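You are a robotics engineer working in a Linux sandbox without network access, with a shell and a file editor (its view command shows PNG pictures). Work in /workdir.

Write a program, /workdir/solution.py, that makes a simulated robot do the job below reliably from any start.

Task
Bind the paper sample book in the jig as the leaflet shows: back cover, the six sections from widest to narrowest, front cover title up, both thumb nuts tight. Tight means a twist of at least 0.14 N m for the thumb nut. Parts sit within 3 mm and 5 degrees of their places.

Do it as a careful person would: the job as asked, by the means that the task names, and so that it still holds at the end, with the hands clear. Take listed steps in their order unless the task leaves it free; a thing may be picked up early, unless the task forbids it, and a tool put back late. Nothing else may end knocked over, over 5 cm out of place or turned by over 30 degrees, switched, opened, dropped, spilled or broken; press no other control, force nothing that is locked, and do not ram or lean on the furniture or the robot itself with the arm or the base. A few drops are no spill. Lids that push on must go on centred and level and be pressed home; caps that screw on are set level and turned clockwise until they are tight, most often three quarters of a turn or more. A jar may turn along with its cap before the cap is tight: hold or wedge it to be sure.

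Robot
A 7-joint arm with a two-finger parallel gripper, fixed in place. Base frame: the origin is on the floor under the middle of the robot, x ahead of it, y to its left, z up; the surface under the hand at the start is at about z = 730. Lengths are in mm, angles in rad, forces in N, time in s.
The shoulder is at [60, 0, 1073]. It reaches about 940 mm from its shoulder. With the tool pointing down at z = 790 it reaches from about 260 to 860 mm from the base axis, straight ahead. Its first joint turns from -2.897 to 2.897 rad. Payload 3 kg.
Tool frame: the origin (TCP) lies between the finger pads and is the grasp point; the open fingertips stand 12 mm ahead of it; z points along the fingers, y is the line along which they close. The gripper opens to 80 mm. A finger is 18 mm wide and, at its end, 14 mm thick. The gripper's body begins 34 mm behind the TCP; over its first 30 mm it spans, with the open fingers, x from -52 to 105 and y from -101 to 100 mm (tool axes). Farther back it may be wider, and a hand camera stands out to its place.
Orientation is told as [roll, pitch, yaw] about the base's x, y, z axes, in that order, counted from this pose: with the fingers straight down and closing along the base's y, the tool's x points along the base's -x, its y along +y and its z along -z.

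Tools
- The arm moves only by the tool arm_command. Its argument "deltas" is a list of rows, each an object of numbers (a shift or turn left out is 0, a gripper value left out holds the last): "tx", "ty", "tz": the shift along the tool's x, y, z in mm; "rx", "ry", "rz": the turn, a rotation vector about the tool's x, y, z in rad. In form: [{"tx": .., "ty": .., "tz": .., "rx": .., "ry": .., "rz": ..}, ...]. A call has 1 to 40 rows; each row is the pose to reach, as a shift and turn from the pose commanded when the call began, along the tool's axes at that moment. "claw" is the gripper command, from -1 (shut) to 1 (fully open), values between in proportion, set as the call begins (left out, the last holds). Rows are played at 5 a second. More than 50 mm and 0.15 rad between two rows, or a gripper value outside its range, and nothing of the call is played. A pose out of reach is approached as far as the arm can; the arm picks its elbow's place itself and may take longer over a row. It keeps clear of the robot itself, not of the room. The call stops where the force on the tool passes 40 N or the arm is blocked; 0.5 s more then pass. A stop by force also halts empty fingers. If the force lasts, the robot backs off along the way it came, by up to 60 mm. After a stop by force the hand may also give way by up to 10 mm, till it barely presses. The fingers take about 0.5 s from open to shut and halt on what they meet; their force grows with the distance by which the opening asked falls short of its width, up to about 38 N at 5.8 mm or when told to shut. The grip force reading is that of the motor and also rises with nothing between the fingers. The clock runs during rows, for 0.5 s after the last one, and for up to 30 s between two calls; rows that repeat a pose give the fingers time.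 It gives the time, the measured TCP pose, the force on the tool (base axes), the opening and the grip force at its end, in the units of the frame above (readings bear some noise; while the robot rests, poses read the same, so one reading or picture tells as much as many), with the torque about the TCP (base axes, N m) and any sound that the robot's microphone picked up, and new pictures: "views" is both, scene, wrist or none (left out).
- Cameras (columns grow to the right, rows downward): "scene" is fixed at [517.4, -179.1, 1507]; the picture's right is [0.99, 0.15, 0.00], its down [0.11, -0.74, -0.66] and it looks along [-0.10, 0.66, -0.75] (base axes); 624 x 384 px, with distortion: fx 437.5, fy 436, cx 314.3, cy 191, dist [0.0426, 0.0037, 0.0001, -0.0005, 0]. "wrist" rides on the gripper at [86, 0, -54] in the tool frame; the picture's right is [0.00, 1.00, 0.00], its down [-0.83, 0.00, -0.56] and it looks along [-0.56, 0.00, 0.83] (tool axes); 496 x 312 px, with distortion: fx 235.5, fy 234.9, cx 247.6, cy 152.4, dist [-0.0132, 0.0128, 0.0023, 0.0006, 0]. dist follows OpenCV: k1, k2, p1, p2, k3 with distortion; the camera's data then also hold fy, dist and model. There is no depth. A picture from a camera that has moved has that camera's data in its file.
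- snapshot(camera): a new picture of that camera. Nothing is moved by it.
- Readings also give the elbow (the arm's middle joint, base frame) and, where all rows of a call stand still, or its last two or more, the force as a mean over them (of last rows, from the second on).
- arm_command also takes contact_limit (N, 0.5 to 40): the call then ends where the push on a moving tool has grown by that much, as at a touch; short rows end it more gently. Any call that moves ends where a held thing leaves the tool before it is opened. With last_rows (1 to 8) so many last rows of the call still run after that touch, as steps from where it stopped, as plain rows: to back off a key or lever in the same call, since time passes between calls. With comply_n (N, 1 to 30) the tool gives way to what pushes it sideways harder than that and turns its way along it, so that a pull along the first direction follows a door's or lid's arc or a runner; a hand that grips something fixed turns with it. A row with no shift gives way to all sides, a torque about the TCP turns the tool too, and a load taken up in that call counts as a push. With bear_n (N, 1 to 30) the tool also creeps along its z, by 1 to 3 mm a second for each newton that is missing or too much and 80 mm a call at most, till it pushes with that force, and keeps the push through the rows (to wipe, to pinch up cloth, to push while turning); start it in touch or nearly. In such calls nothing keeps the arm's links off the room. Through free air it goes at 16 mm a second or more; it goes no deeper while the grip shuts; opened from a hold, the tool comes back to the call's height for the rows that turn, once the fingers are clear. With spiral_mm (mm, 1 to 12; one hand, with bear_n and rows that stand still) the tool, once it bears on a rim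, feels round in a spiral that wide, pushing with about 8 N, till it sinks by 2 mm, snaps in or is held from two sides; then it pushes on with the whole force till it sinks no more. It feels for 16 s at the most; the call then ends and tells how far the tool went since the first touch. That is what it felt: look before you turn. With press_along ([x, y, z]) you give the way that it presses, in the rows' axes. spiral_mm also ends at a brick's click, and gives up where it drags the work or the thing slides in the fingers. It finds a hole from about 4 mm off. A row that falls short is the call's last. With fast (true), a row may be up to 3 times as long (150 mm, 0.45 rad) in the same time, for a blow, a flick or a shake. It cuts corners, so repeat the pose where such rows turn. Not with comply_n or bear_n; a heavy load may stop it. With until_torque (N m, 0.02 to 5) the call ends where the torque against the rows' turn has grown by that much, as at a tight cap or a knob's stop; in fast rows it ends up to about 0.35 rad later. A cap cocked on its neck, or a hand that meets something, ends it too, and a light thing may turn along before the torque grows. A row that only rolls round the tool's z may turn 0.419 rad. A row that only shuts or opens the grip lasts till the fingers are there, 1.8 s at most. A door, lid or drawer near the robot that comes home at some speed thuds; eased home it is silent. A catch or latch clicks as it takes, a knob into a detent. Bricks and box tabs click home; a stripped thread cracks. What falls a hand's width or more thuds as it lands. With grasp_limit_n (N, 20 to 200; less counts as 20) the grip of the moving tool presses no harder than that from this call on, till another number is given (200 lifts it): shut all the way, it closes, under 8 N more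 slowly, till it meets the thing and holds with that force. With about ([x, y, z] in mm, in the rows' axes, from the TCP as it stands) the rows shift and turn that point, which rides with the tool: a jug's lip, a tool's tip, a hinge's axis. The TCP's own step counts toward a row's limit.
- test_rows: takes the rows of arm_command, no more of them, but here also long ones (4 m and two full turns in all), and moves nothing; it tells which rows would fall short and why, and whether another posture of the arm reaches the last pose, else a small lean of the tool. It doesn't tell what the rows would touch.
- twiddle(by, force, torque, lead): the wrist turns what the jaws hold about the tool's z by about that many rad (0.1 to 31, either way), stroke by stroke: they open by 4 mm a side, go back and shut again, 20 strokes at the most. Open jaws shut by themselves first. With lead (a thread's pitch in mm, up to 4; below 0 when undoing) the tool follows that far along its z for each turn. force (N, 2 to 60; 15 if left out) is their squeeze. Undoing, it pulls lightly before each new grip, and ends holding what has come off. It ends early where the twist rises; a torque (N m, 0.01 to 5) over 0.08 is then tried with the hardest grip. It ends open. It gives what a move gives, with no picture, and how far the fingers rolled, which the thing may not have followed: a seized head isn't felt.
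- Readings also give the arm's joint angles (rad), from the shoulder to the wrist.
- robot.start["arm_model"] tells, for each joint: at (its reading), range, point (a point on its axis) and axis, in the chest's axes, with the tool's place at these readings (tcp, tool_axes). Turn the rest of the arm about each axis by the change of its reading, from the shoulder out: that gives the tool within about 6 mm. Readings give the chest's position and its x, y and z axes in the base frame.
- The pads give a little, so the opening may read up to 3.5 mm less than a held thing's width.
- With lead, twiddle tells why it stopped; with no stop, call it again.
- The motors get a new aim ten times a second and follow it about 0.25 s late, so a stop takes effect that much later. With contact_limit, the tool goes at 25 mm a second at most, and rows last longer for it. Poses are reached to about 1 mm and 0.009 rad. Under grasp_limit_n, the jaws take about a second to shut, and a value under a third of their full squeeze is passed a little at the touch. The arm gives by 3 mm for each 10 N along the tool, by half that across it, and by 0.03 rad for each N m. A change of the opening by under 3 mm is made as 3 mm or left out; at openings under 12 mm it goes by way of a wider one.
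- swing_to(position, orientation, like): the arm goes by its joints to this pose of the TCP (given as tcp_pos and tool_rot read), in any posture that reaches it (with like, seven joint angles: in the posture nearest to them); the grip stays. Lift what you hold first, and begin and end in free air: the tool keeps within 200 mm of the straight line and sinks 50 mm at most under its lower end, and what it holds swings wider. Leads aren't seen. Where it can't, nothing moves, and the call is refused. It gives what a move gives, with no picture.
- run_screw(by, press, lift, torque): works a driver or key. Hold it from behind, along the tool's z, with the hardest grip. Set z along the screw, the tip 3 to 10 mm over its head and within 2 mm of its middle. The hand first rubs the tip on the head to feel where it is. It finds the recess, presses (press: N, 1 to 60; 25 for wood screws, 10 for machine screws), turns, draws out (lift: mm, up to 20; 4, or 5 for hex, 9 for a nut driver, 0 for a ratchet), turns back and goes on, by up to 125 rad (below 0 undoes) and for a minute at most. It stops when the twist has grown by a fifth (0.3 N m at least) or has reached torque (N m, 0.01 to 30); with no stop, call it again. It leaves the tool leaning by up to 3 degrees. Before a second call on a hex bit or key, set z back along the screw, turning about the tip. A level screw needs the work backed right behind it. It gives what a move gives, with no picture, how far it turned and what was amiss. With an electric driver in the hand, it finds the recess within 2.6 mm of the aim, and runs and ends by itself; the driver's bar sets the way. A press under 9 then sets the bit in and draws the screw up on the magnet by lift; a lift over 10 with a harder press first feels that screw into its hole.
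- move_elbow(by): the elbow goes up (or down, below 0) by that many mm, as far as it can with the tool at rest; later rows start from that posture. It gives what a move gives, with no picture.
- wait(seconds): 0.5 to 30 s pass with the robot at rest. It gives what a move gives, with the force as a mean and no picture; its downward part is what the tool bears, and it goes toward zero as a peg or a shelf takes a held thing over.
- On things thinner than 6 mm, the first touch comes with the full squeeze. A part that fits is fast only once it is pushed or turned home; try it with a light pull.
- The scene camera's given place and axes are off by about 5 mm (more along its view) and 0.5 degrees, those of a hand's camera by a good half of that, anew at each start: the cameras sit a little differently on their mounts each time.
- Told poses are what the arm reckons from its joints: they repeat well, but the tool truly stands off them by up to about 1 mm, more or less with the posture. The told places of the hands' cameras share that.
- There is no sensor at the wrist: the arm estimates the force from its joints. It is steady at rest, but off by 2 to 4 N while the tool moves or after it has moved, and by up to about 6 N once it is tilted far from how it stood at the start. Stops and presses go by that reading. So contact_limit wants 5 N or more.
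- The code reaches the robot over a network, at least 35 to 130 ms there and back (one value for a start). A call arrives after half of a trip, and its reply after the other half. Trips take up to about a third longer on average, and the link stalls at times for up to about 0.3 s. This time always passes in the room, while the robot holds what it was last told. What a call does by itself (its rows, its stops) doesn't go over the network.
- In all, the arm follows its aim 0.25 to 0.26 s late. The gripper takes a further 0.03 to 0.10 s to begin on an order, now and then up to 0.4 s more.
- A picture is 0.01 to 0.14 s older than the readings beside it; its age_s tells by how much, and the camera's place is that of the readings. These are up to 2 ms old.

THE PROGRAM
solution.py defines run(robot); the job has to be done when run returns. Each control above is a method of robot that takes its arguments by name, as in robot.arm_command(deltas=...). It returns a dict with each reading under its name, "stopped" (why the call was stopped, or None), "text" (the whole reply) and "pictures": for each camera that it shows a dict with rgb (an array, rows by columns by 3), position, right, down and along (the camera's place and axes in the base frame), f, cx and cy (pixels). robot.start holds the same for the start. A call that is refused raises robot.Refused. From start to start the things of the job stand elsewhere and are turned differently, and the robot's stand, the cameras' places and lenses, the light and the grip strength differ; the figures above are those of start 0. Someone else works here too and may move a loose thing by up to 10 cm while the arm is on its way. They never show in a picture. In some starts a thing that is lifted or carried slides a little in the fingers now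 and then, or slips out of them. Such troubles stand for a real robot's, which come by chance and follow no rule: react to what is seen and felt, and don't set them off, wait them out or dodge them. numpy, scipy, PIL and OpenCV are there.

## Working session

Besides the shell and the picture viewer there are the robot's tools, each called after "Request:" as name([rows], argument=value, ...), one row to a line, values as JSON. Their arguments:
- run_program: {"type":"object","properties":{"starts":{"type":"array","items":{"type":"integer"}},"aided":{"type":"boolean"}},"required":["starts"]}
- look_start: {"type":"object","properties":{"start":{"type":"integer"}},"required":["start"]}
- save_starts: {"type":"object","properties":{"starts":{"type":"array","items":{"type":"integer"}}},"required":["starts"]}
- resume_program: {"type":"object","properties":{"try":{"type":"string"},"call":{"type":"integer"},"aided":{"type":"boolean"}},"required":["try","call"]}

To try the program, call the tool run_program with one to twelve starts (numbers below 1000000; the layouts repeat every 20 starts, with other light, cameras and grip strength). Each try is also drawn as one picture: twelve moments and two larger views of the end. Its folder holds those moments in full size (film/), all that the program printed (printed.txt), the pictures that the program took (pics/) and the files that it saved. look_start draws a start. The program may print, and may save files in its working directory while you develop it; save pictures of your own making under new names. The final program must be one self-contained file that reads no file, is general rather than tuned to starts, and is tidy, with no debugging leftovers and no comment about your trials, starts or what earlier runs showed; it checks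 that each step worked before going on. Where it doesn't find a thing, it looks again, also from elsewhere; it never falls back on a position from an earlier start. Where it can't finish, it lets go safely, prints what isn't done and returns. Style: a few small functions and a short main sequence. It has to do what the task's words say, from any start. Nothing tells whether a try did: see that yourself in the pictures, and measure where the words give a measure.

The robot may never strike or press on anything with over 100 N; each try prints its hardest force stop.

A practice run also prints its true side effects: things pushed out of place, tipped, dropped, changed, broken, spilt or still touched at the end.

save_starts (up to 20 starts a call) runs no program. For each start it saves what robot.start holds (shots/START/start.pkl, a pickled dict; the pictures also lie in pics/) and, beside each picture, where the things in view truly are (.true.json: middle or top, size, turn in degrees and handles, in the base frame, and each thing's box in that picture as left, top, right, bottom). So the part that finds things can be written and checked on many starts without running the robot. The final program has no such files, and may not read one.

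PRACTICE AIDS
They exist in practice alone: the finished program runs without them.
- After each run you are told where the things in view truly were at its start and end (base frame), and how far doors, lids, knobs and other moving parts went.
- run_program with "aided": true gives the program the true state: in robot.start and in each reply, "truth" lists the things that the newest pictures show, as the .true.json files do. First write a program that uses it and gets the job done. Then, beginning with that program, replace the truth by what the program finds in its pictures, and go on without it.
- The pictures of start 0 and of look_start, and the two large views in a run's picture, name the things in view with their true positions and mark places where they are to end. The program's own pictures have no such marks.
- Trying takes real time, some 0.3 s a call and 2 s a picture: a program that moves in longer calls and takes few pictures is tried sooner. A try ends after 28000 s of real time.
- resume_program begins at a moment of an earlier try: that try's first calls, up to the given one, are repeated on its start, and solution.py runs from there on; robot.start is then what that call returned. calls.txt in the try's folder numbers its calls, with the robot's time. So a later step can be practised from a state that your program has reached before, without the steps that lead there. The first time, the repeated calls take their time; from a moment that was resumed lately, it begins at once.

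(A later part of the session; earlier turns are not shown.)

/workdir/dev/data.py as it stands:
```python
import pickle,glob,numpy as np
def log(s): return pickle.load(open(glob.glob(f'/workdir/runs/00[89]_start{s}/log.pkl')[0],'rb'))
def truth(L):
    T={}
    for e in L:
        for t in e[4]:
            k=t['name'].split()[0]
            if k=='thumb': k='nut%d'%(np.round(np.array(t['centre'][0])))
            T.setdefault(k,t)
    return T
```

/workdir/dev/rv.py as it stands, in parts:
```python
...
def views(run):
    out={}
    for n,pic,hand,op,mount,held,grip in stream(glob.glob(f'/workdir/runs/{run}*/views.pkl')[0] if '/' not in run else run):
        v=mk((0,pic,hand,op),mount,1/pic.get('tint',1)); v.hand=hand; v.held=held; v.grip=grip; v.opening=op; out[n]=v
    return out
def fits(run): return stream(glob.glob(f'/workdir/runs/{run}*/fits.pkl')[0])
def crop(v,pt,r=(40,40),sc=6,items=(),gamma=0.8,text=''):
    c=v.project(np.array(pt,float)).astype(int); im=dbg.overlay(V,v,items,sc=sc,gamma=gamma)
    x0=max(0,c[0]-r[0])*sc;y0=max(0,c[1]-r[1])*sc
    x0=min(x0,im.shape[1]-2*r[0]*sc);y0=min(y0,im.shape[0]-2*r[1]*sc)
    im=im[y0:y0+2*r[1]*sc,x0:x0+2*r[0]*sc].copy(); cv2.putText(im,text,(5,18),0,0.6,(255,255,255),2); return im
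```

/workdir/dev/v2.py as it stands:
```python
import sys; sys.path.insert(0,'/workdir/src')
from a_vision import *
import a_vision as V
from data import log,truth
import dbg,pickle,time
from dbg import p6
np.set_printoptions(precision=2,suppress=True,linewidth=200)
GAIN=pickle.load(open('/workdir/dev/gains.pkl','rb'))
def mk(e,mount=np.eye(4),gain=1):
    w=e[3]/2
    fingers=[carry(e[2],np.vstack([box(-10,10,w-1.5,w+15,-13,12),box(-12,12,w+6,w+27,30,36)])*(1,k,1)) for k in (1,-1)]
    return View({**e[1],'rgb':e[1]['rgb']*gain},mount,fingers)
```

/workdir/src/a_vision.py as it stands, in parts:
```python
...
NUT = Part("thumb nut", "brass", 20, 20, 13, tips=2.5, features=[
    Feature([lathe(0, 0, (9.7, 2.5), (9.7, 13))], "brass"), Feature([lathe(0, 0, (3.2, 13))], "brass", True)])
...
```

```bash
cd /workdir/runs; n=$(grep -n "fasten -40" 026_start327/trace.txt | head -1 | cut -d: -f1); m=$(grep -n "fasten 40" 026_start327/trace.txt | head -1 | cut -d: -f1); sed -n "$n,${m}p" 026_start327/trace.txt | grep -v "recognise.*False" | grep -v "TRUE .*section\|TRUE .*cover" | cut -c1-200 | head -190; grep -h EXTRA 026_start*/trace.txt | grep -v twiddle | cut -d']' -f2- | cut -c1-90 | sort | uniq -c | sort -rn | head -20
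```

```text
[451 652s 30.1m] fasten -40.0
[451 652s 30.1m] take thumb nut
[451 652s 30.1m] find thumb nut
[457 660s 30.4m]   recognise thumb nut 0  2 0.95 [589.88 427.65 739.05 r0.01 p-0.00 y-0.01]
[457 660s 30.4m]   -> find thumb nut 0 [589.88 427.65 739.05 r0.01 p-0.00 y-0.01]
[457 660s 30.4m] pick thumb nut
[462 666s 30.6m]   fit thumb nut [590.11 428.06 739.05 r0.00 p0.01 y-51.09] d [-0.18  0.44 -0.    0.    0.    0.  ] [0.89 1.  ]
[464 670s 30.7m]   -> lower 16 2 left 0.7 z 755.1
[465 671s 30.8m]   -> close_on thumb nut 19.1 [0.16 0.00 -15.85 r0.09 p0.09 y-134.98]
[466 673s 30.9m] STOP arm_command row 4: the held thing left the tool; the commanded pose is now the mea [590.4, 427.7, 829.7] [1.1, -1.6, -0.4] 0.0
[466 673s 30.9m]    joints [0.768, 0.717, -0.103, 1.667, 0.096, 0.764, -0.843]
[466 673s 30.9m] let_go
[471 679s 31.1m]     TRUE thumb nut (629.0, 425.0, 745.0) -161.0 180
[474 681s 31.2m]   fit jig [495.12 537.29 744.00 r-0.01 p-0.02 y-44.95] d [ 0.1  -0.08 -0.   -0.01 -0.02  0.06] [0.99]
[474 681s 31.2m]   fit thumb nut [480.99 579.86 792.21 r-0.00 p-0.00 y-44.93] d [-0.27  0.21  2.21 -0.   -0.    0.  ] [0.16 0.04]
[474 681s 31.2m] take thumb nut
[474 681s 31.2m] find thumb nut
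[480 689s 31.5m]   recognise thumb nut 0  2 0.81 [628.09 424.89 739.28 r-0.01 p0.01 y0.02]
[480 689s 31.5m]   recognise thumb nut 0 tumbled 2 0.84 [627.02 422.73 738.82 r-11.26 p7.55 y-0.84]
[480 689s 31.5m]   recognise thumb nut 0  2 0.78 [628.69 425.28 738.70 r-0.00 p0.00 y1.73]
[480 689s 31.6m]   recognise thumb nut 1  2 0.76 [628.98 425.50 731.36 r-0.00 p-0.00 y-140.17]
[480 689s 31.6m]   recognise thumb nut 2  2 0.91 [626.64 424.41 736.68 r-0.00 p-0.00 y-148.05]
[480 689s 31.6m]   recognise thumb nut 3  2 0.93 [629.28 425.73 738.59 r0.00 p-0.00 y-0.62]
[480 689s 31.6m] look_around
[484 702s 32.0m] ELBOW [1.019, 0.873, -0.492, 1.497, 0.473, 0.887, 1.304] -> [0.651, 0.796, -0.028, 1.515, 0.012, 0.826, 1.552] [287.1, 170.0, 1235.0]
[491 712s 32.5m] ELBOW [0.239, 0.885, 0.527, 1.496, -0.515, 0.901, -1.283] -> [0.456, 0.815, 0.248, 1.511, -0.234, 0.841, -1.429] [307.1, 142.9, 1232.0]
[494 716s 32.6m]   recognise thumb nut 0  6 0.75 [628.84 425.60 737.94 r-0.01 p0.02 y0.03]
[494 716s 32.7m]   recognise thumb nut 0 tumbled 6 0.70 [628.27 425.17 737.83 r-2.01 p2.66 y-0.10]
[494 716s 32.7m]   recognise thumb nut 0  6 0.73 [628.88 425.61 737.83 r-0.00 p0.00 y7.94]
[494 716s 32.9m]   recognise thumb nut 1  6 0.57 [628.49 425.88 732.62 r0.00 p0.00 y-164.06]
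[494 716s 33.1m]   recognise thumb nut 2  6 0.68 [629.33 426.06 733.89 r0.00 p0.00 y46.31]
[494 716s 33.1m]   recognise thumb nut 3  6 0.85 [629.10 425.57 738.73 r-0.00 p0.00 y-2.63]
[494 716s 33.1m]   -> find thumb nut 3 [629.10 425.57 738.73 r-0.00 p0.00 y-2.63]
[494 716s 33.1m]   grasp [0.   0.   0.15]
[494 716s 33.1m] pick thumb nut
[495 748s 33.9m] ELBOW [0.229, 0.848, 0.51, 1.548, -0.499, 0.878, -2.866] -> [0.562, 0.768, 0.096, 1.571, -0.094, 0.808, -3.087] [291.0, 154.9, 1242.9]
[500 755s 34.3m]   fit thumb nut [629.38 425.26 738.73 r-0.00 p0.00 y-53.21] d [ 0.42  0.04 -0.    0.    0.    0.  ] [0.59 0.75]
[502 759s 34.4m]   -> lower 16 2 left 0.9 z 752.8
[503 760s 34.4m]   -> close_on thumb nut 18.6 [-0.64 0.00 -14.63 r0.17 p8.60 y-179.98]
[503 760s 34.4m] set_down
[505 765s 34.7m] EXTRA arm_command {'out of reach, approached as far as the arm can': 'row 14 (row 14: the arm is stretched; short by 5.0 mm and 0.122 rad)'}
[506 766s 34.8m] EXTRA arm_command {'out of reach, approached as far as the arm can': 'row 1 (row 1: the arm is stretched; short by 3.0 mm and 0.07 rad)'}
[507 767s 34.8m] EXTRA arm_command {'out of reach, approached as far as the arm can': 'row 1 (row 1: the arm is stretched; short by 3.0 mm and 0.07 rad)'}
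[508 768s 34.9m] EXTRA arm_command {'out of reach, approached as far as the arm can': 'row 1 (row 1: the arm is stretched; short by 3.0 mm and 0.07 rad)'}
[508 768s 34.9m]   !! in set_down a place is out of reach
[508 768s 34.9m]   !! in take a place is out of reach
[508 768s 34.9m] let_go
[508 768s 34.9m] set_down
[509 769s 34.9m] EXTRA arm_command {'out of reach, approached as far as the arm can': 'row 1 (row 1: the arm is stretched; short by 3.0 mm and 0.07 rad)'}
[510 770s 35.0m] EXTRA arm_command {'out of reach, approached as far as the arm can': 'row 1 (row 1: the arm is stretched; short by 3.0 mm and 0.07 rad)'}
[511 770s 35.0m] EXTRA arm_command {'out of reach, approached as far as the arm can': 'row 1 (row 1: the arm is stretched; short by 4.0 mm and 0.087 rad)'}
[512 772s 35.1m] EXTRA arm_command {'out of reach, approached as far as the arm can': 'row 1 (row 1: the arm is stretched; short by 4.0 mm and 0.087 rad)'}
[512 772s 35.1m]   !! in set_down a place is out of reach
[519 781s 35.4m]     TRUE thumb nut (586.0, 311.0, 745.0) 167.0 180
[522 783s 35.5m]     TRUE thumb nut (386.0, 643.0, 745.0) -37.0 0
[522 783s 35.5m]   fit jig [495.10 537.36 744.01 r0.00 p-0.01 y-45.02] d [-0.06  0.03  0.01  0.   -0.01 -0.06] [1.]
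[522 783s 35.5m]   fit thumb nut [481.19 579.96 793.34 r-0.00 p-0.00 y-44.99] d [-0.15  0.35  3.34 -0.   -0.    0.  ] [0.15 0.25]
[522 783s 35.5m] take thumb nut
[522 783s 35.5m] find thumb nut
[528 791s 35.8m]   recognise thumb nut 0  2 0.73 [585.45 311.07 738.79 r-0.01 p0.01 y0.02]
[528 791s 35.8m]   recognise thumb nut 0 tumbled 2 0.82 [584.41 310.83 738.10 r-2.60 p7.96 y-0.31]
[528 791s 35.8m]   recognise thumb nut 0  2 0.69 [585.72 311.19 737.63 r-0.00 p0.00 y0.79]
[528 791s 35.9m]   recognise thumb nut 1  2 0.71 [586.21 311.83 733.57 r0.00 p0.00 y48.75]
[528 791s 35.9m]   recognise thumb nut 2  2 0.69 [585.66 310.71 734.11 r-0.00 p0.00 y-95.74]
[528 791s 35.9m]   recognise thumb nut 3  2 0.91 [586.24 311.40 739.07 r0.00 p-0.00 y1.69]
[528 791s 35.9m] look_around
[532 808s 36.4m] ELBOW [1.194, 0.698, -0.705, 1.943, 0.661, 0.745, 1.131] -> [0.689, 0.548, -0.173, 1.979, 0.152, 0.625, 1.452] [250.0, 138.0, 1300.2]
[541 822s 36.8m]   recognise thumb nut 0  6 0.74 [586.26 311.59 737.93 r0.01 p0.02 y0.02]
[541 822s 36.9m]   recognise thumb nut 0 tumbled 6 0.74 [585.26 311.68 737.70 r0.70 p4.62 y-0.13]
[541 822s 36.9m]   recognise thumb nut 0  6 0.74 [586.23 311.55 737.72 r0.00 p0.00 y4.33]
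[541 822s 37.3m]   recognise thumb nut 2  6 0.66 [585.93 310.98 733.67 r0.00 p0.00 y-129.65]
[541 822s 37.3m]   recognise thumb nut 3  6 0.86 [586.42 311.65 738.41 r0.00 p0.00 y2.18]
[541 822s 37.3m]   -> find thumb nut 3 [586.42 311.65 738.41 r0.00 p0.00 y2.18]
[541 822s 37.3m] pick thumb nut
[542 852s 38.2m] ELBOW [-0.157, 0.672, 0.709, 1.988, -0.656, 0.723, -2.716] -> [0.408, 0.522, 0.124, 2.023, -0.105, 0.602, -3.07] [265.0, 99.9, 1305.9]
[547 860s 38.5m]   fit thumb nut [586.44 311.93 738.41 r-0.00 p0.00 y-59.37] d [-0.23  0.16  0.    0.    0.    0.  ] [0.79 0.58]
[549 864s 38.7m]   -> lower 16 2 left 0.8 z 752.3
[550 865s 38.7m]   -> close_on thumb nut 19.1 [-0.42 0.00 -13.69 r0.08 p-0.24 y-135.06]
[550 865s 38.7m] set_down
[552 869s 38.9m] EXTRA arm_command {'out of reach, approached as far as the arm can': 'row 10 (row 10: the arm is stretched; short by 4.0 mm and 0.052 rad)'}
[553 870s 39.0m] EXTRA arm_command {'out of reach, approached as far as the arm can': 'row 1 (row 1: the arm is stretched; short by 4.0 mm and 0.07 rad)'}
[554 871s 39.0m] EXTRA arm_command {'out of reach, approached as far as the arm can': 'row 1 (row 1: the arm is stretched; short by 4.0 mm and 0.07 rad)'}
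[555 872s 39.0m] EXTRA arm_command {'out of reach, approached as far as the arm can': 'row 1 (row 1: the arm is stretched; short by 4.0 mm and 0.07 rad)'}
[555 872s 39.0m]   !! in set_down a place is out of reach
[555 872s 39.0m]   !! in take a place is out of reach
[555 872s 39.0m] let_go
[555 872s 39.0m] set_down
[556 872s 39.1m] EXTRA arm_command {'out of reach, approached as far as the arm can': 'row 1 (row 1: the arm is stretched; short by 4.0 mm and 0.07 rad)'}
[557 873s 39.1m] EXTRA arm_command {'out of reach, approached as far as the arm can': 'row 1 (row 1: the arm is stretched; short by 4.0 mm and 0.07 rad)'}
[558 874s 39.2m] EXTRA arm_command {'out of reach, approached as far as the arm can': 'row 1 (row 1: the arm is stretched; short by 4.0 mm and 0.07 rad)'}
[559 875s 39.2m] EXTRA arm_command {'out of reach, approached as far as the arm can': 'row 1 (row 1: the arm is stretched; short by 4.0 mm and 0.07 rad)'}
[559 875s 39.2m]   !! in set_down a place is out of reach
[568 887s 39.6m]   fit jig [495.25 537.35 743.96 r-0.00 p-0.00 y-45.03] d [ 0.11  0.1  -0.04 -0.   -0.   -0.01] [0.99]
[568 887s 39.6m]   fit thumb nut [481.39 580.00 791.48 r-0.00 p-0.00 y-45.00] d [-0.16  0.41  1.48 -0.   -0.   -0.  ] [0.34 0.02]
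[568 887s 39.6m] take thumb nut
[568 887s 39.6m] find thumb nut
[574 895s 39.9m]   recognise thumb nut 0  2 0.64 [560.06 312.01 730.26 r-0.01 p0.00 y-0.01]
[574 895s 39.9m]   recognise thumb nut 0 tumbled 2 0.69 [558.02 308.38 736.72 r-5.70 p4.43 y-0.17]
[574 895s 39.9m]   recognise thumb nut 0  2 0.63 [558.76 309.44 736.34 r-0.00 p0.00 y-0.21]
[574 895s 39.9m]   recognise thumb nut 1  2 0.61 [561.04 309.17 726.08 r-0.00 p0.00 y-91.88]
[574 895s 40.0m]   recognise thumb nut 2  2 0.70 [558.55 308.90 735.27 r-0.00 p-0.00 y-46.06]
[574 895s 40.0m]   recognise thumb nut 3  2 0.83 [558.84 309.20 738.83 r0.00 p0.00 y0.64]
[574 895s 40.0m] look_around
[578 907s 40.3m] ELBOW [1.077, 0.562, -0.534, 2.063, 0.469, 0.632, 1.236] -> [0.941, 0.527, -0.396, 2.072, 0.342, 0.602, 1.319] [217.9, 162.8, 1308.0]
[587 921s 40.7m]   recognise thumb nut 0  6 0.66 [558.98 309.32 737.53 r-0.01 p0.02 y0.07]
[587 921s 40.7m]   recognise thumb nut 0 tumbled 6 0.69 [558.57 308.90 736.69 r-2.23 p1.41 y-0.06]
[587 921s 40.8m]   recognise thumb nut 0  6 0.67 [558.80 309.29 736.52 r-0.00 p0.00 y1.93]
[587 921s 40.9m]   recognise thumb nut 1  6 0.55 [559.12 309.25 733.43 r0.00 p0.00 y7.59]
[587 921s 41.0m]   recognise thumb nut 2  6 0.65 [559.23 309.56 734.39 r0.00 p-0.00 y40.66]
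[587 921s 41.0m]   recognise thumb nut 3  6 0.84 [559.07 309.41 738.32 r-0.00 p0.00 y1.33]
[587 921s 41.0m]   -> find thumb nut 3 [559.07 309.41 738.32 r-0.00 p0.00 y1.33]
[587 921s 41.0m] pick thumb nut
[588 941s 41.5m] ELBOW [0.024, 0.538, 0.52, 2.1, -0.454, 0.611, -2.836] -> [0.182, 0.496, 0.363, 2.112, -0.307, 0.581, -2.934] [269.1, 68.0, 1314.1]
[593 948s 41.7m]   fit thumb nut [559.02 309.34 738.32 r-0.00 p0.00 y-58.20] d [ 0.03 -0.08 -0.   -0.    0.    0.  ] [0.94 1.  ]
[595 952s 41.8m]   -> lower 16 2 left -0.7 z 751.8
[596 953s 41.8m]   -> close_on thumb nut 19.1 [0.77 0.00 -13.48 r0.17 p0.23 y-179.73]
[596 953s 41.8m] set_down
[598 959s 42.1m] EXTRA arm_command {'out of reach, approached as far as the arm can': 'row 15 (row 15: the arm is stretched; short by 3.0 mm and 0.035 rad)'}
[599 960s 42.2m] EXTRA arm_command {'out of reach, approached as far as the arm can': 'row 1 (row 1: the arm is stretched; short by 6.0 mm and 0.087 rad)'}
[600 961s 42.2m] EXTRA arm_command {'out of reach, approached as far as the arm can': 'row 1 (row 1: the arm is stretched; short by 6.0 mm and 0.087 rad)'}
[601 962s 42.3m] EXTRA arm_command {'out of reach, approached as far as the arm can': 'row 1 (row 1: the arm is stretched; short by 6.0 mm and 0.087 rad)'}
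[601 962s 42.3m]   !! in set_down a place is out of reach
[601 962s 42.3m]   !! in take a place is out of reach
[601 962s 42.3m] let_go
[601 962s 42.3m] set_down
[602 963s 42.3m] EXTRA arm_command {'out of reach, approached as far as the arm can': 'row 1 (row 1: the arm is stretched; short by 7.0 mm and 0.087 rad)'}
[603 964s 42.3m] EXTRA arm_command {'out of reach, approached as far as the arm can': 'row 1 (row 1: the arm is stretched; short by 6.0 mm and 0.087 rad)'}
[604 964s 42.4m] EXTRA arm_command {'out of reach, approached as far as the arm can': 'row 1 (row 1: the arm is stretched; short by 7.0 mm and 0.087 rad)'}
[605 965s 42.4m] EXTRA arm_command {'out of reach, approached as far as the arm can': 'row 1 (row 1: the arm is stretched; short by 7.0 mm and 0.087 rad)'}
[605 965s 42.4m]   !! in set_down a place is out of reach
[614 977s 42.8m]   fit jig [495.11 537.37 744.07 r-0.01 p-0.01 y-44.95] d [-0.11 -0.07  0.07 -0.01 -0.01  0.07] [0.99]
[614 977s 42.8m]   fit thumb nut [481.04 579.93 793.43 r-0.00 p-0.00 y-44.93] d [-0.22  0.23  3.43 -0.   -0.    0.  ] [0.18 0.2 ]
[614 977s 42.8m] take thumb nut
[614 977s 42.8m] find thumb nut
[620 985s 43.1m]   recognise thumb nut 0  2 0.61 [557.14 290.73 730.34 r-0.01 p0.01 y-0.00]
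[620 985s 43.1m]   recognise thumb nut 0 tumbled 2 0.67 [555.74 288.68 734.26 r-6.25 p4.19 y-0.19]
[620 985s 43.1m]   recognise thumb nut 0  2 0.60 [555.50 288.52 737.27 r-0.00 p0.00 y-0.47]
[620 985s 43.1m]   recognise thumb nut 1  2 0.63 [555.98 289.15 733.42 r0.00 p0.00 y49.21]
[620 985s 43.2m]   recognise thumb nut 2  2 0.68 [554.42 289.88 734.82 r0.00 p-0.00 y175.94]
[620 985s 43.2m]   recognise thumb nut 3  2 0.81 [555.60 288.35 740.06 r0.00 p0.00 y-0.59]
[620 985s 43.2m] look_around
[632 1010s 43.9m]   recognise thumb nut 0  6 0.64 [555.85 288.56 737.60 r0.00 p0.02 y-0.17]
[632 1010s 44.0m]   recognise thumb nut 0 tumbled 6 0.66 [555.30 288.62 737.12 r0.09 p2.91 y-0.32]
[632 1010s 44.0m]   recognise thumb nut 0  6 0.66 [555.78 288.54 737.15 r0.00 p0.00 y-0.05]
[632 1010s 44.4m]   recognise thumb nut 2  6 0.69 [556.01 289.01 734.05 r0.00 p0.00 y86.35]
[632 1010s 44.4m]   recognise thumb nut 3  6 0.83 [556.13 288.78 738.26 r0.00 p0.00 y-0.16]
[632 1010s 44.4m]   -> find thumb nut 3 [556.13 288.78 738.26 r0.00 p0.00 y-0.16]
[632 1010s 44.4m] pick thumb nut
[637 1048s 45.3m]   fit thumb nut [555.98 288.95 738.27 r-0.00 p0.00 y-59.80] d [-0.22 -0.05  0.01  0.    0.    0.  ] [0.79 0.62]
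[639 1052s 45.4m]   -> lower 16 2 left 0.3 z 751.4
[640 1054s 45.4m]   -> close_on thumb nut 19.1 [-0.43 0.00 -13.03 r-0.00 p-0.16 y-134.86]
[640 1054s 45.4m] set_down
[642 1058s 45.7m] EXTRA arm_command {'out of reach, approached as far as the arm can': 'row 11 (row 11: the arm is stretched; short by 11.0 mm and 0.105 rad)'}
[643 1059s 45.7m] EXTRA arm_command {'out of reach, approached as far as the arm can': 'row 1 (row 1: the arm is stretched; short by 5.0 mm and 0.07 rad)'}
[644 1060s 45.7m] EXTRA arm_command {'out of reach, approached as far as the arm can': 'row 1 (row 1: the arm is stretched; short by 5.0 mm and 0.052 rad)'}
[645 1061s 45.8m] EXTRA arm_command {'out of reach, approached as far as the arm can': 'row 1 (row 1: the arm is stretched; short by 5.0 mm and 0.052 rad)'}
[645 1061s 45.8m]   !! in set_down a place is out of reach
[645 1061s 45.8m]   !! in take a place is out of reach
[645 1061s 45.8m] let_go
[645 1061s 45.8m] set_down
[646 1062s 45.8m] EXTRA arm_command {'out of reach, approached as far as the arm can': 'row 1 (row 1: the arm is stretched; short by 5.0 mm and 0.052 rad)'}
[647 1063s 45.8m] EXTRA arm_command {'out of reach, approached as far as the arm can': 'row 1 (row 1: the arm is stretched; short by 5.0 mm and 0.052 rad)'}
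[648 1063s 45.9m] EXTRA arm_command {'out of reach, approached as far as the arm can': 'row 1 (row 1: the arm is stretched; short by 5.0 mm and 0.052 rad)'}
[649 1064s 45.9m] EXTRA arm_command {'out of reach, approached as far as the arm can': 'row 1 (row 1: the arm is stretched; short by 5.0 mm and 0.052 rad)'}
[649 1064s 45.9m]   !! in set_down a place is out of reach
[655 1073s 46.2m]     TRUE thumb nut (564.0, 290.0, 745.0) 16.0 180
[658 1076s 46.3m]   fit jig [495.21 537.30 744.08 r-0.01 p-0.02 y-44.94] d [ 0.12  0.02  0.08 -0.01 -0.02  0.01] [0.99]
[658 1076s 46.3m]   fit thumb nut [481.01 580.01 791.65 r-0.00 p-0.00 y-44.91] d [-0.4   0.27  1.65 -0.   -0.    0.  ] [0.27 0.  ]
[658 1076s 46.3m] take thumb nut
[658 1076s 46.3m] find thumb nut
[664 1084s 46.5m]   recognise thumb nut 0  2 0.65 [565.90 292.33 730.26 r-0.01 p0.01 y0.01]
[664 1084s 46.5m]   recognise thumb nut 0 tumbled 2 0.62 [564.71 291.26 731.45 r-4.53 p5.17 y-0.25]
[664 1084s 46.5m]   recognise thumb nut 0  2 0.66 [565.13 291.61 732.40 r-0.00 p0.00 y-0.20]
[664 1084s 46.6m]   recognise thumb nut 1  2 0.61 [564.92 291.86 729.47 r0.00 p-0.00 y87.82]
[664 1084s 46.6m]   recognise thumb nut 2  2 0.67 [564.68 292.53 731.53 r0.00 p-0.00 y140.40]
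[664 1084s 46.7m]   recognise thumb nut 3  2 0.80 [564.50 290.23 738.43 r0.00 p0.00 y-0.85]
[664 1084s 46.7m] look_around
[676 1110s 47.4m]   recognise thumb nut 0  6 0.70 [564.46 290.20 737.57 r0.00 p0.03 y0.09]
[676 1110s 47.5m]   recognise thumb nut 0 tumbled 6 0.69 [563.94 290.21 737.37 r0.07 p2.36 y-0.15]
[676 1110s 47.5m]   recognise thumb nut 0  6 0.73 [564.41 290.21 737.37 r0.00 p0.00 y3.45]
[676 1110s 47.8m]   recognise thumb nut 1  6 0.56 [563.98 290.13 734.45 r-0.00 p0.00 y-43.82]
[676 1110s 47.9m]   recognise thumb nut 2  6 0.64 [564.63 289.89 733.82 r0.00 p-0.00 y-51.30]
[676 1110s 48.0m]   recognise thumb nut 3  6 0.80 [564.59 290.28 738.02 r0.00 p0.00 y-1.39]
[676 1110s 48.0m]   -> find thumb nut 3 [564.59 290.28 738.02 r0.00 p0.00 y-1.39]
[676 1110s 48.0m] pick thumb nut
[677 1142s 49.1m] ELBOW [0.024, 0.518, 0.485, 2.115, -0.415, 0.604, -2.859] -> [0.222, 0.478, 0.291, 2.126, -0.241, 0.572, -2.974] [265.1, 71.1, 1317.0]
[682 1150s 49.5m]   fit thumb nut [564.44 290.34 738.02 r-0.00 p0.01 y-60.09] d [-0.13 -0.1   0.    0.    0.    0.  ] [0.76 0.71]
[684 1154s 49.7m]   -> lower 16 2 left 0.1 z 751.3
[685 1155s 49.8m]   -> close_on thumb nut 19.1 [0.44 0.00 -13.39 r-0.00 p-0.40 y-135.09]
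[685 1155s 49.8m] set_down
     35  EXTRA arm_command {'out of reach, approached as far as the arm can': 'row 1 (row 1: the a
      2  EXTRA arm_command {'out of reach, approached as far as the arm can': 'row 11 (row 11: the
      1  EXTRA arm_command {'the tool went since the first touch': [0.4, -0.5, -7.3]}
      1  EXTRA arm_command {'the tool went since the first touch': [0.2, -1.9, -2.2]}
      1  EXTRA arm_command {'the tool went since the first touch': [-1.1, -1.0, -0.5]}
      1  EXTRA arm_command {'the tool went since the first touch': [-1.0, 0.6, -2.3]}
      1  EXTRA arm_command {'out of reach, approached as far as the arm can': 'row 15 (row 15: the
      1  EXTRA arm_command {'out of reach, approached as far as the arm can': 'row 14 (row 14: the
      1  EXTRA arm_command {'out of reach, approached as far as the arm can': 'row 10 (row 10: the
      1  EXTRA arm_command {'heard': 'thud, thud, thud'}
```

```bash
cd /workdir/runs; awk -F'[][ ]' '$2>=685 && $2<=835' 026_start327/trace.txt | grep -v "recognise" | grep -v "TRUE .*section\|TRUE .*cover\|row 1 (\|ELBOW\|twiddle\|TEXT" | cut -c1-170 | head -60; for s in 317 318 322 342; do echo "== $s"; n=$(grep -n "fasten -40" 026_start$s/trace.txt | head -1 | cut -d: -f1); sed -n "$n,\$p" 026_start$s/trace.txt | grep -v "TRUE .*section\|TRUE .*cover\|ELBOW\|twiddle\|TEXT\|NIP\|recognise" | grep -B9 -A3 "!! in \(align\|pick\)" | cut -c1-170; done
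```

```text
[685 1155s 49.8m]   -> close_on thumb nut 19.1 [0.44 0.00 -13.39 r-0.00 p-0.40 y-135.09]
[685 1155s 49.8m] set_down
[686 1156s 49.8m] STOP arm_command row 4: the held thing left the tool; the commanded pose is now the mea [564.0, 289.6, 826.4] [0.7, -3.0, 0.0] 0.0
[686 1156s 49.8m]    joints [0.651, 0.485, -0.127, 2.1, 0.124, 0.562, -0.874]
[686 1156s 49.8m]   !! in set_down the thumb nut slipped out of the fingers
[686 1156s 49.8m]   !! in take the thumb nut slipped out of the fingers
[686 1156s 49.8m] let_go
[694 1165s 50.2m]   fit jig [495.45 537.37 744.04 r-0.01 p-0.02 y-44.98] d [ 0.13  0.22  0.04 -0.01 -0.02 -0.04] [0.99]
[694 1165s 50.2m]   fit thumb nut [481.53 580.01 792.93 r-0.00 p-0.00 y-44.96] d [-0.18  0.39  2.93 -0.   -0.    0.  ] [0.24 0.12]
[694 1165s 50.2m] take thumb nut
[694 1165s 50.2m] find thumb nut
[700 1173s 50.7m] look_around
[713 1202s 52.2m]   -> find thumb nut 3 [554.15 291.72 738.46 r-0.00 p0.00 y2.46]
[713 1202s 52.2m] pick thumb nut
[719 1229s 53.2m]   fit thumb nut [554.01 291.90 738.46 r-0.00 p0.00 y-59.44] d [-0.22 -0.03  0.01  0.    0.    0.  ] [0.85 0.62]
[721 1232s 53.4m]   -> lower 16 2 left -0.2 z 752.3
[722 1234s 53.5m]   -> close_on thumb nut 18.6 [-0.27 0.00 -13.84 r0.08 p-0.24 y-135.13]
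[722 1234s 53.5m] set_down
[724 1238s 53.8m] EXTRA arm_command {'out of reach, approached as far as the arm can': 'row 11 (row 11: the arm is stretched; short by 11.0 mm and 0.105 rad)'}
[727 1241s 54.0m]   !! in set_down a place is out of reach
[727 1241s 54.0m]   !! in take a place is out of reach
[727 1241s 54.0m] let_go
[727 1241s 54.0m] set_down
[731 1244s 54.3m]   !! in set_down a place is out of reach
[733 1250s 54.6m] EXTRA arm_command {'heard': 'thud, thud, thud'}
[737 1253s 54.7m]     TRUE thumb nut (285.0, 8.0, 10.0) 56.0 90
[740 1256s 54.8m]   fit jig [495.21 537.39 743.88 r0.00 p-0.00 y-45.03] d [-0.18 -0.16 -0.12  0.   -0.   -0.04] [0.99]
[740 1256s 54.9m]   fit thumb nut [481.51 580.03 791.42 r-0.00 p-0.00 y-45.00] d [-0.04  0.52  1.42 -0.   -0.   -0.  ] [0.27 0.  ]
[740 1256s 54.9m] take thumb nut
[740 1256s 54.9m] find thumb nut
[746 1264s 55.2m] look_around
[765 1295s 56.6m] look_around
[784 1345s 58.9m]   -> find thumb nut 0 [385.46 642.65 739.03 r0.00 p0.00 y-0.01]
[784 1345s 58.9m] pick thumb nut
[789 1352s 59.2m]   fit thumb nut [385.73 643.06 739.02 r0.00 p0.00 y-26.86] d [ 0.05  0.48 -0.01  0.    0.   -0.  ] [0.93 1.  ]
[791 1355s 59.3m]   -> lower 16 2 left 0.3 z 754.5
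[792 1357s 59.4m]   -> close_on thumb nut 18.6 [-0.27 0.00 -15.38 r-0.24 p-0.08 y-135.15]
[794 1361s 59.7m] align posts
[796 1362s 59.9m]     TRUE thumb nut (481.0, 579.0, 819.0) 34.0 0
[796 1362s 59.9m]   fit thumb nut [481.42 579.52 812.72 r-0.17 p-0.06 y43.67] d [ 0.    0.31  0.01 -0.01 -0.06  0.  ] [0.83 0.83]
[796 1362s 59.9m]   fit posts [481.06 579.40 744.00 r0.00 p-0.00 y44.06] d [-0.25 -0.1  -0.    0.   -0.    0.  ] [0.95]
[802 1367s 60.2m]     TRUE thumb nut (481.0, 579.0, 807.0) 35.0 0
[802 1367s 60.2m]   fit thumb nut [480.93 579.54 800.23 r-0.17 p0.04 y44.13] d [-0.41  0.29  0.01 -0.01  0.11 -0.  ] [0.83 1.  ]
[802 1367s 60.2m]   fit posts [480.75 579.31 744.01 r-0.00 p-0.00 y44.07] d [-0.29  0.16  0.01 -0.   -0.    0.  ] [0.75]
[802 1367s 60.2m]   -> align posts grip [0.45 -0.14 -15.37 r-0.25 p-0.04 y-135.15]
[803 1371s 60.7m] STOP arm_command row 15: touch r [481.0, 579.5, 809.1] [-0.4, -1.4, 0.9] 18.6
[804 1373s 61.2m] STOP arm_command row 7: touch ro [481.1, 579.6, 809.1] [-0.3, -1.3, 1.7] 18.6
[804 1373s 61.2m]   -> lower 9.5 0.5 left 3.0 z 809.1
[805 1373s 61.3m]     TRUE thumb nut (481.0, 579.0, 800.0) 35.0 0
[805 1373s 61.3m]     TRUE thumb nut (285.0, 8.0, 10.0) 56.0 90
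[805 1373s 61.3m] NIP landed 6.7 [(35.0, 800.0), -45.0]
[813 1521s 78.5m]    joints [0.667, 0.904, 0.349, 1.457, -0.365, 0.846, -0.6]
[815 1524s 78.6m]     TRUE thumb nut (481.0, 579.0, 794.0) 28.0 0
[815 1524s 78.6m] NIP before [(28.0, 794.0), -45.0]
[820 1534s 79.5m]     TRUE thumb nut (481.0, 580.0, 794.0) 23.0 0
[820 1534s 79.5m] NIP after 1 None [(23.0, 794.0), -45.0] [481.30 579.40 803.70 r0.00 p0.00 y58.90]
[825 1548s 80.8m] NIP after 2 22.6 [(22.0, 794.0), -45.0]
[825 1548s 80.8m] NIP result True
[833 1557s 81.1m]   fit jig [495.20 537.14 744.05 r-0.00 p-0.02 y-44.98] d [ 0.16 -0.18  0.05 -0.   -0.02  0.05] [0.99]
[833 1557s 81.1m]   fit thumb nut [481.24 579.87 788.16 r-0.00 p0.00 y-44.95] d [-0.26  0.43 -1.84 -0.    0.   -0.  ] [0.77 1.  ]
== 317
[425 576s 29.5m] find thumb nut
[431 584s 29.8m]   -> find thumb nut 0 [266.00 519.74 739.20 r0.00 p0.00 y-0.00]
[431 584s 29.8m] pick thumb nut
[436 590s 29.9m]   fit thumb nut [265.99 520.11 739.19 r0.00 p0.00 y-21.62] d [-0.14  0.34 -0.01  0.    0.   -0.  ] [0.86 1.  ]
[438 593s 30.0m]   -> lower 16 2 left -0.3 z 753.7
[439 595s 30.1m]   -> close_on thumb nut 18.7 [-0.41 0.00 -14.71 r0.12 p0.12 y-90.03]
[441 600s 30.5m] align posts
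[443 601s 30.6m]     TRUE thumb nut (325.0, 450.0, 816.0) 76.0 0
[443 601s 30.6m]   fit thumb nut [323.89 452.62 811.60 r-0.17 p-0.28 y94.99] d [ 2.65 -0.15 -0.01  0.    0.11 -0.  ] [0.13 0.29]
[443 601s 30.6m]   !! in align the thumb nut can't be seen where it should be
[443 601s 30.6m] let_go
[443 601s 30.6m] set_down
[446 611s 31.2m] STOP arm_command row 17: touch r [515.6, 238.8, 755.7] [0.4, 0.5, -0.4] 18.7
== 318
[449 634s 30.9m] fasten -40.0
[449 634s 30.9m] take thumb nut
[449 634s 30.9m] find thumb nut
[455 641s 31.1m]   -> find thumb nut 0 [387.04 432.70 739.10 r0.00 p0.00 y0.00]
[455 641s 31.1m] pick thumb nut
[460 649s 31.5m]   fit thumb nut [386.93 433.17 739.10 r0.00 p0.00 y-37.08] d [-0.37  0.31 -0.    0.    0.   -0.  ] [0.96 1.  ]
[462 653s 31.6m]   -> lower 16 2 left -0.5 z 754.4
[463 658s 31.8m]   !! in close_on the fingers missed the thumb nut
[463 658s 31.8m]   !! in pick the fingers missed the thumb nut
[463 658s 31.8m]   !! in take the fingers missed the thumb nut
[463 658s 31.8m] let_go
[469 666s 32.1m]     TRUE thumb nut (386.0, 432.0, 745.0) -23.0 0
== 322
[494 807s 46.3m]   -> find thumb nut 0 [371.76 632.83 739.15 r0.00 p0.00 y0.02]
[494 807s 46.3m] pick thumb nut
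[499 813s 46.5m]   fit thumb nut [371.81 633.06 739.14 r0.00 p0.00 y-26.23] d [-0.05  0.23 -0.01  0.    0.    0.  ] [0.89 1.  ]
[501 817s 46.6m]   -> lower 16 2 left -0.4 z 754.3
[502 822s 46.9m]   -> close_on thumb nut 23.6 [0.12 0.00 -15.26 r0.00 p0.00 y-135.03]
[504 826s 47.1m] align posts
[506 827s 47.2m]     TRUE thumb nut (541.0, 522.0, 817.0) -49.0 6
[506 827s 47.2m]     TRUE left paper board (335.0, 710.0, 739.0) -53.0 0
[506 827s 47.2m]   fit thumb nut [540.10 525.73 812.15 r-0.20 p-0.13 y37.77] d [ 4.04 -0.07 -0.01  0.    0.06  0.  ] [0.28 0.33]
[506 827s 47.2m]   !! in align the thumb nut can't be seen where it should be
[506 827s 47.2m] let_go
[506 827s 47.2m] set_down
[509 836s 47.7m] STOP arm_command row 18: touch r [634.4, 312.6, 755.9] [0.8, -2.6, 2.8] 18.5
--
[519 847s 48.3m]   fit jig [494.64 537.69 744.10 r-0.00 p-0.03 y-44.93] d [-0.22 -0.01  0.1  -0.   -0.03 -0.01] [0.99]
[519 847s 48.3m]   fit thumb nut [537.22 524.03 791.90 r-0.00 p-0.00 y-44.89] d [-0.21  0.07  1.9  -0.   -0.    0.  ] [0.1  0.08]
[519 847s 48.3m] take thumb nut
[519 847s 48.3m] find thumb nut
[525 854s 48.6m]   -> find thumb nut 0 [633.94 308.93 739.23 r0.00 p-0.00 y0.01]
[525 854s 48.6m] pick thumb nut
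[530 859s 48.8m]   fit thumb nut [634.03 308.78 739.22 r0.00 p0.00 y-61.71] d [ 0.17  0.   -0.01  0.    0.   -0.  ] [0.89 1.  ]
[532 863s 49.0m]   -> lower 16 2 left 0.9 z 754.3
[533 864s 49.1m]   !! in close_on the fingers missed the thumb nut
[533 864s 49.1m]   !! in pick the fingers missed the thumb nut
[533 864s 49.1m]   !! in take the fingers missed the thumb nut
[533 864s 49.1m] let_go
[539 872s 49.4m]     TRUE thumb nut (677.0, 376.0, 745.0) -129.0 0
== 342
[546 916s 52.1m]   -> find thumb nut 0 [372.07 632.95 739.11 r0.00 p-0.00 y0.02]
[546 916s 52.1m] pick thumb nut
[551 921s 52.3m]   fit thumb nut [372.01 633.18 739.11 r0.00 p0.00 y-26.25] d [-0.15  0.19 -0.01  0.    0.    0.  ] [0.86 1.  ]
[553 924s 52.5m]   -> lower 16 2 left -0.4 z 753.6
[554 930s 52.9m]   -> close_on thumb nut 23.8 [-0.24 0.00 -14.59 r-0.16 p0.00 y-135.05]
[556 935s 53.2m] align posts
[558 936s 53.3m]     TRUE thumb nut (541.0, 522.0, 817.0) -44.0 6
[558 936s 53.3m]     TRUE left paper board (336.0, 708.0, 739.0) -53.0 0
[558 936s 53.3m]   fit thumb nut [539.65 524.38 811.70 r-0.11 p0.12 y37.47] d [ 3.02 -0.04 -0.    0.    0.08 -0.  ] [0.23 0.46]
[558 936s 53.3m]   !! in align the thumb nut can't be seen where it should be
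[558 936s 53.3m] let_go
[558 936s 53.3m] set_down
[561 944s 53.9m] STOP arm_command row 18: touch r [634.1, 313.3, 755.6] [1.8, 0.4, 2.5] 18.7
```

```bash
cd /workdir/dev; cat rv.py | head -40; cd ../runs; grep -h "close_on" 02[1-6]_start*/trace.txt | grep -- "->" | sed 's/.*close_on //' | awk '{k=$1; v=$3; s[k]=s[k]" "v} END{for(k in s) print k, s[k]}' | python3 -c "
import sys,numpy as np
for l in sys.stdin:
    a=l.split(); v=np.array(a[1:],float); print(a[0],len(v),v.min(),np.median(v),np.sort(v)[-4:])"
```

```text
from v2 import *
import glob
def stream(f):
    o=[]
    with open(f,'rb') as h:
        while True:
            try: o.append(pickle.load(h))
            except EOFError: return o
PARTS={p.name:p for p in LAYERS+[NUT,JIG]}
def views(run):
    out={}
    for n,pic,hand,op,mount,held,grip in stream(glob.glob(f'/workdir/runs/{run}*/views.pkl')[0] if '/' not in run else run):
        v=mk((0,pic,hand,op),mount,1/pic.get('tint',1)); v.hand=hand; v.held=held; v.grip=grip; v.opening=op; out[n]=v
    return out
def fits(run): return stream(glob.glob(f'/workdir/runs/{run}*/fits.pkl')[0])
def crop(v,pt,r=(40,40),sc=6,items=(),gamma=0.8,text=''):
    c=v.project(np.array(pt,float)).astype(int); im=dbg.overlay(V,v,items,sc=sc,gamma=gamma)
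    x0=max(0,c[0]-r[0])*sc;y0=max(0,c[1]-r[1])*sc
    x0=min(x0,im.shape[1]-2*r[0]*sc);y0=min(y0,im.shape[0]-2*r[1]*sc)
    im=im[y0:y0+2*r[1]*sc,x0:x0+2*r[0]*sc].copy(); cv2.putText(im,text,(5,18),0,0.6,(255,255,255),2); return im
orange 22 42.9 43.25 [43.4 43.4 43.4 43.4]
front 19 30.9 31.0 [31.1 31.1 31.1 31.2]
red 22 35.2 35.3 [35.4 35.4 35.4 35.4]
yellow 24 47.1 47.3 [47.3 47.4 47.4 47.4]
pink 23 38.8 39.3 [39.4 39.4 39.4 39.4]
back 25 56.9 57.1 [57.2 57.2 57.2 57.2]
thumb 38 18.5 19.0 [19.4 23.6 23.6 23.8]
green 22 51.1 51.25 [51.3 51.3 51.3 51.4]
blue 23 55.2 55.3 [55.4 55.4 55.4 55.5]
```

```bash
cd /workdir/dev; head -20 v2.py; cat > t5.py <<'E'
from rv import *
vs=views('026_start317'); fs=fits('026_start317')
rows=[]
for ns,name,guess,w,s,hid in fs:
    if name=='thumb nut' and len(ns)==1 and vs[ns[0]].held:
        v=vs[ns[0]]; print(ns,s,v.opening)
        rows.append(np.hstack([crop(v,guess[:3,3]+(0,0,6),(45,45),5,[],1.0,str(ns[0])),crop(v,guess[:3,3]+(0,0,6),(45,45),5,[(NUT,guess)],1.0,'guess'),crop(v,guess[:3,3]+(0,0,6),(45,45),5,[(NUT,w)],1.0,'fit')]))
cv2.imwrite('/workdir/v/n317.png',np.vstack(rows[:2])[...,::-1])
E
python3 t5.py; sed -n 1,40p dbg.py
```

```text
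import sys; sys.path.insert(0,'/workdir/src')
from a_vision import *
import a_vision as V
from data import log,truth
import dbg,pickle,time
from dbg import p6
np.set_printoptions(precision=2,suppress=True,linewidth=200)
GAIN=pickle.load(open('/workdir/dev/gains.pkl','rb'))
def mk(e,mount=np.eye(4),gain=1):
    w=e[3]/2
    fingers=[carry(e[2],np.vstack([box(-10,10,w-1.5,w+15,-13,12),box(-12,12,w+6,w+27,30,36)])*(1,k,1)) for k in (1,-1)]
    return View({**e[1],'rgb':e[1]['rgb']*gain},mount,fingers)
[443] [0.13 0.29] 18.7
[475] [0.69 0.92] 18.7
[481] [0.71 1.  ] 18.7
[484] [0.58 1.  ] 18.7
[559] [0.64 0.92] 18.9
[562] [0.67 1.  ] 18.9
[565] [0.67 1.  ] 18.9
[571] [0.5 1. ] 18.9
[575] [0.57 1.  ] 18.9
import cv2, numpy as np, json, os
def load(run,n,cam='wrist'):
    b=f'/workdir/runs/{run}/pics/{n:03d}_{cam}'
    d=json.load(open(b+'.json')); d={k:(np.array(v) if isinstance(v,list) else v) for k,v in d.items()}
    d['rgb']=cv2.imread(b+'.png')[:,:,::-1].copy(); return d
def overlay(M,view,items,sc=2,text='',gamma=0.8):
    im=cv2.resize((255*np.clip(view.rgb[:,:,::-1]/255,0,1)**gamma).astype(np.uint8),None,fx=sc,fy=sc,interpolation=cv2.INTER_CUBIC)
    for part,where in items:
        e=M.Evidence(view,part,where,2)
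        if not len(e.pixels): continue
        d,t=e.nearest(0.8)
        for p,o in zip(e.pixels,(abs(d)<0.8)&(t>0.2)):
            cv2.circle(im,tuple(np.round(((p+.5)*sc-.5)*16).astype(int)),14,(0,255,0) if o else (255,0,255),-1,cv2.LINE_AA,4)
    cv2.putText(im,text,(5,18),0,0.55,(255,255,255),3);cv2.putText(im,text,(5,18),0,0.55,(0,0,0),1)
    return im
def tile(ims,out,cols=2):
    ims=list(ims)
    H=max(i.shape[0] for i in ims);W=max(i.shape[1] for i in ims)
    ims=[cv2.copyMakeBorder(i,0,H-i.shape[0],0,W-i.shape[1],0) for i in ims]
    while len(ims)%cols: ims.append(np.zeros_like(ims[0]))
    cv2.imwrite(out,np.vstack([np.hstack(ims[i:i+cols]) for i in range(0,len(ims),cols)]))
def p6(T):
    from scipy.spatial.transform import Rotation as Ro
    r,p,y=Ro.from_matrix(T[:3,:3]).as_euler('xyz',degrees=True)
    return f'[{T[0,3]:.2f} {T[1,3]:.2f} {T[2,3]:.2f} r{r:.2f} p{p:.2f} y{y:.2f}]'
```

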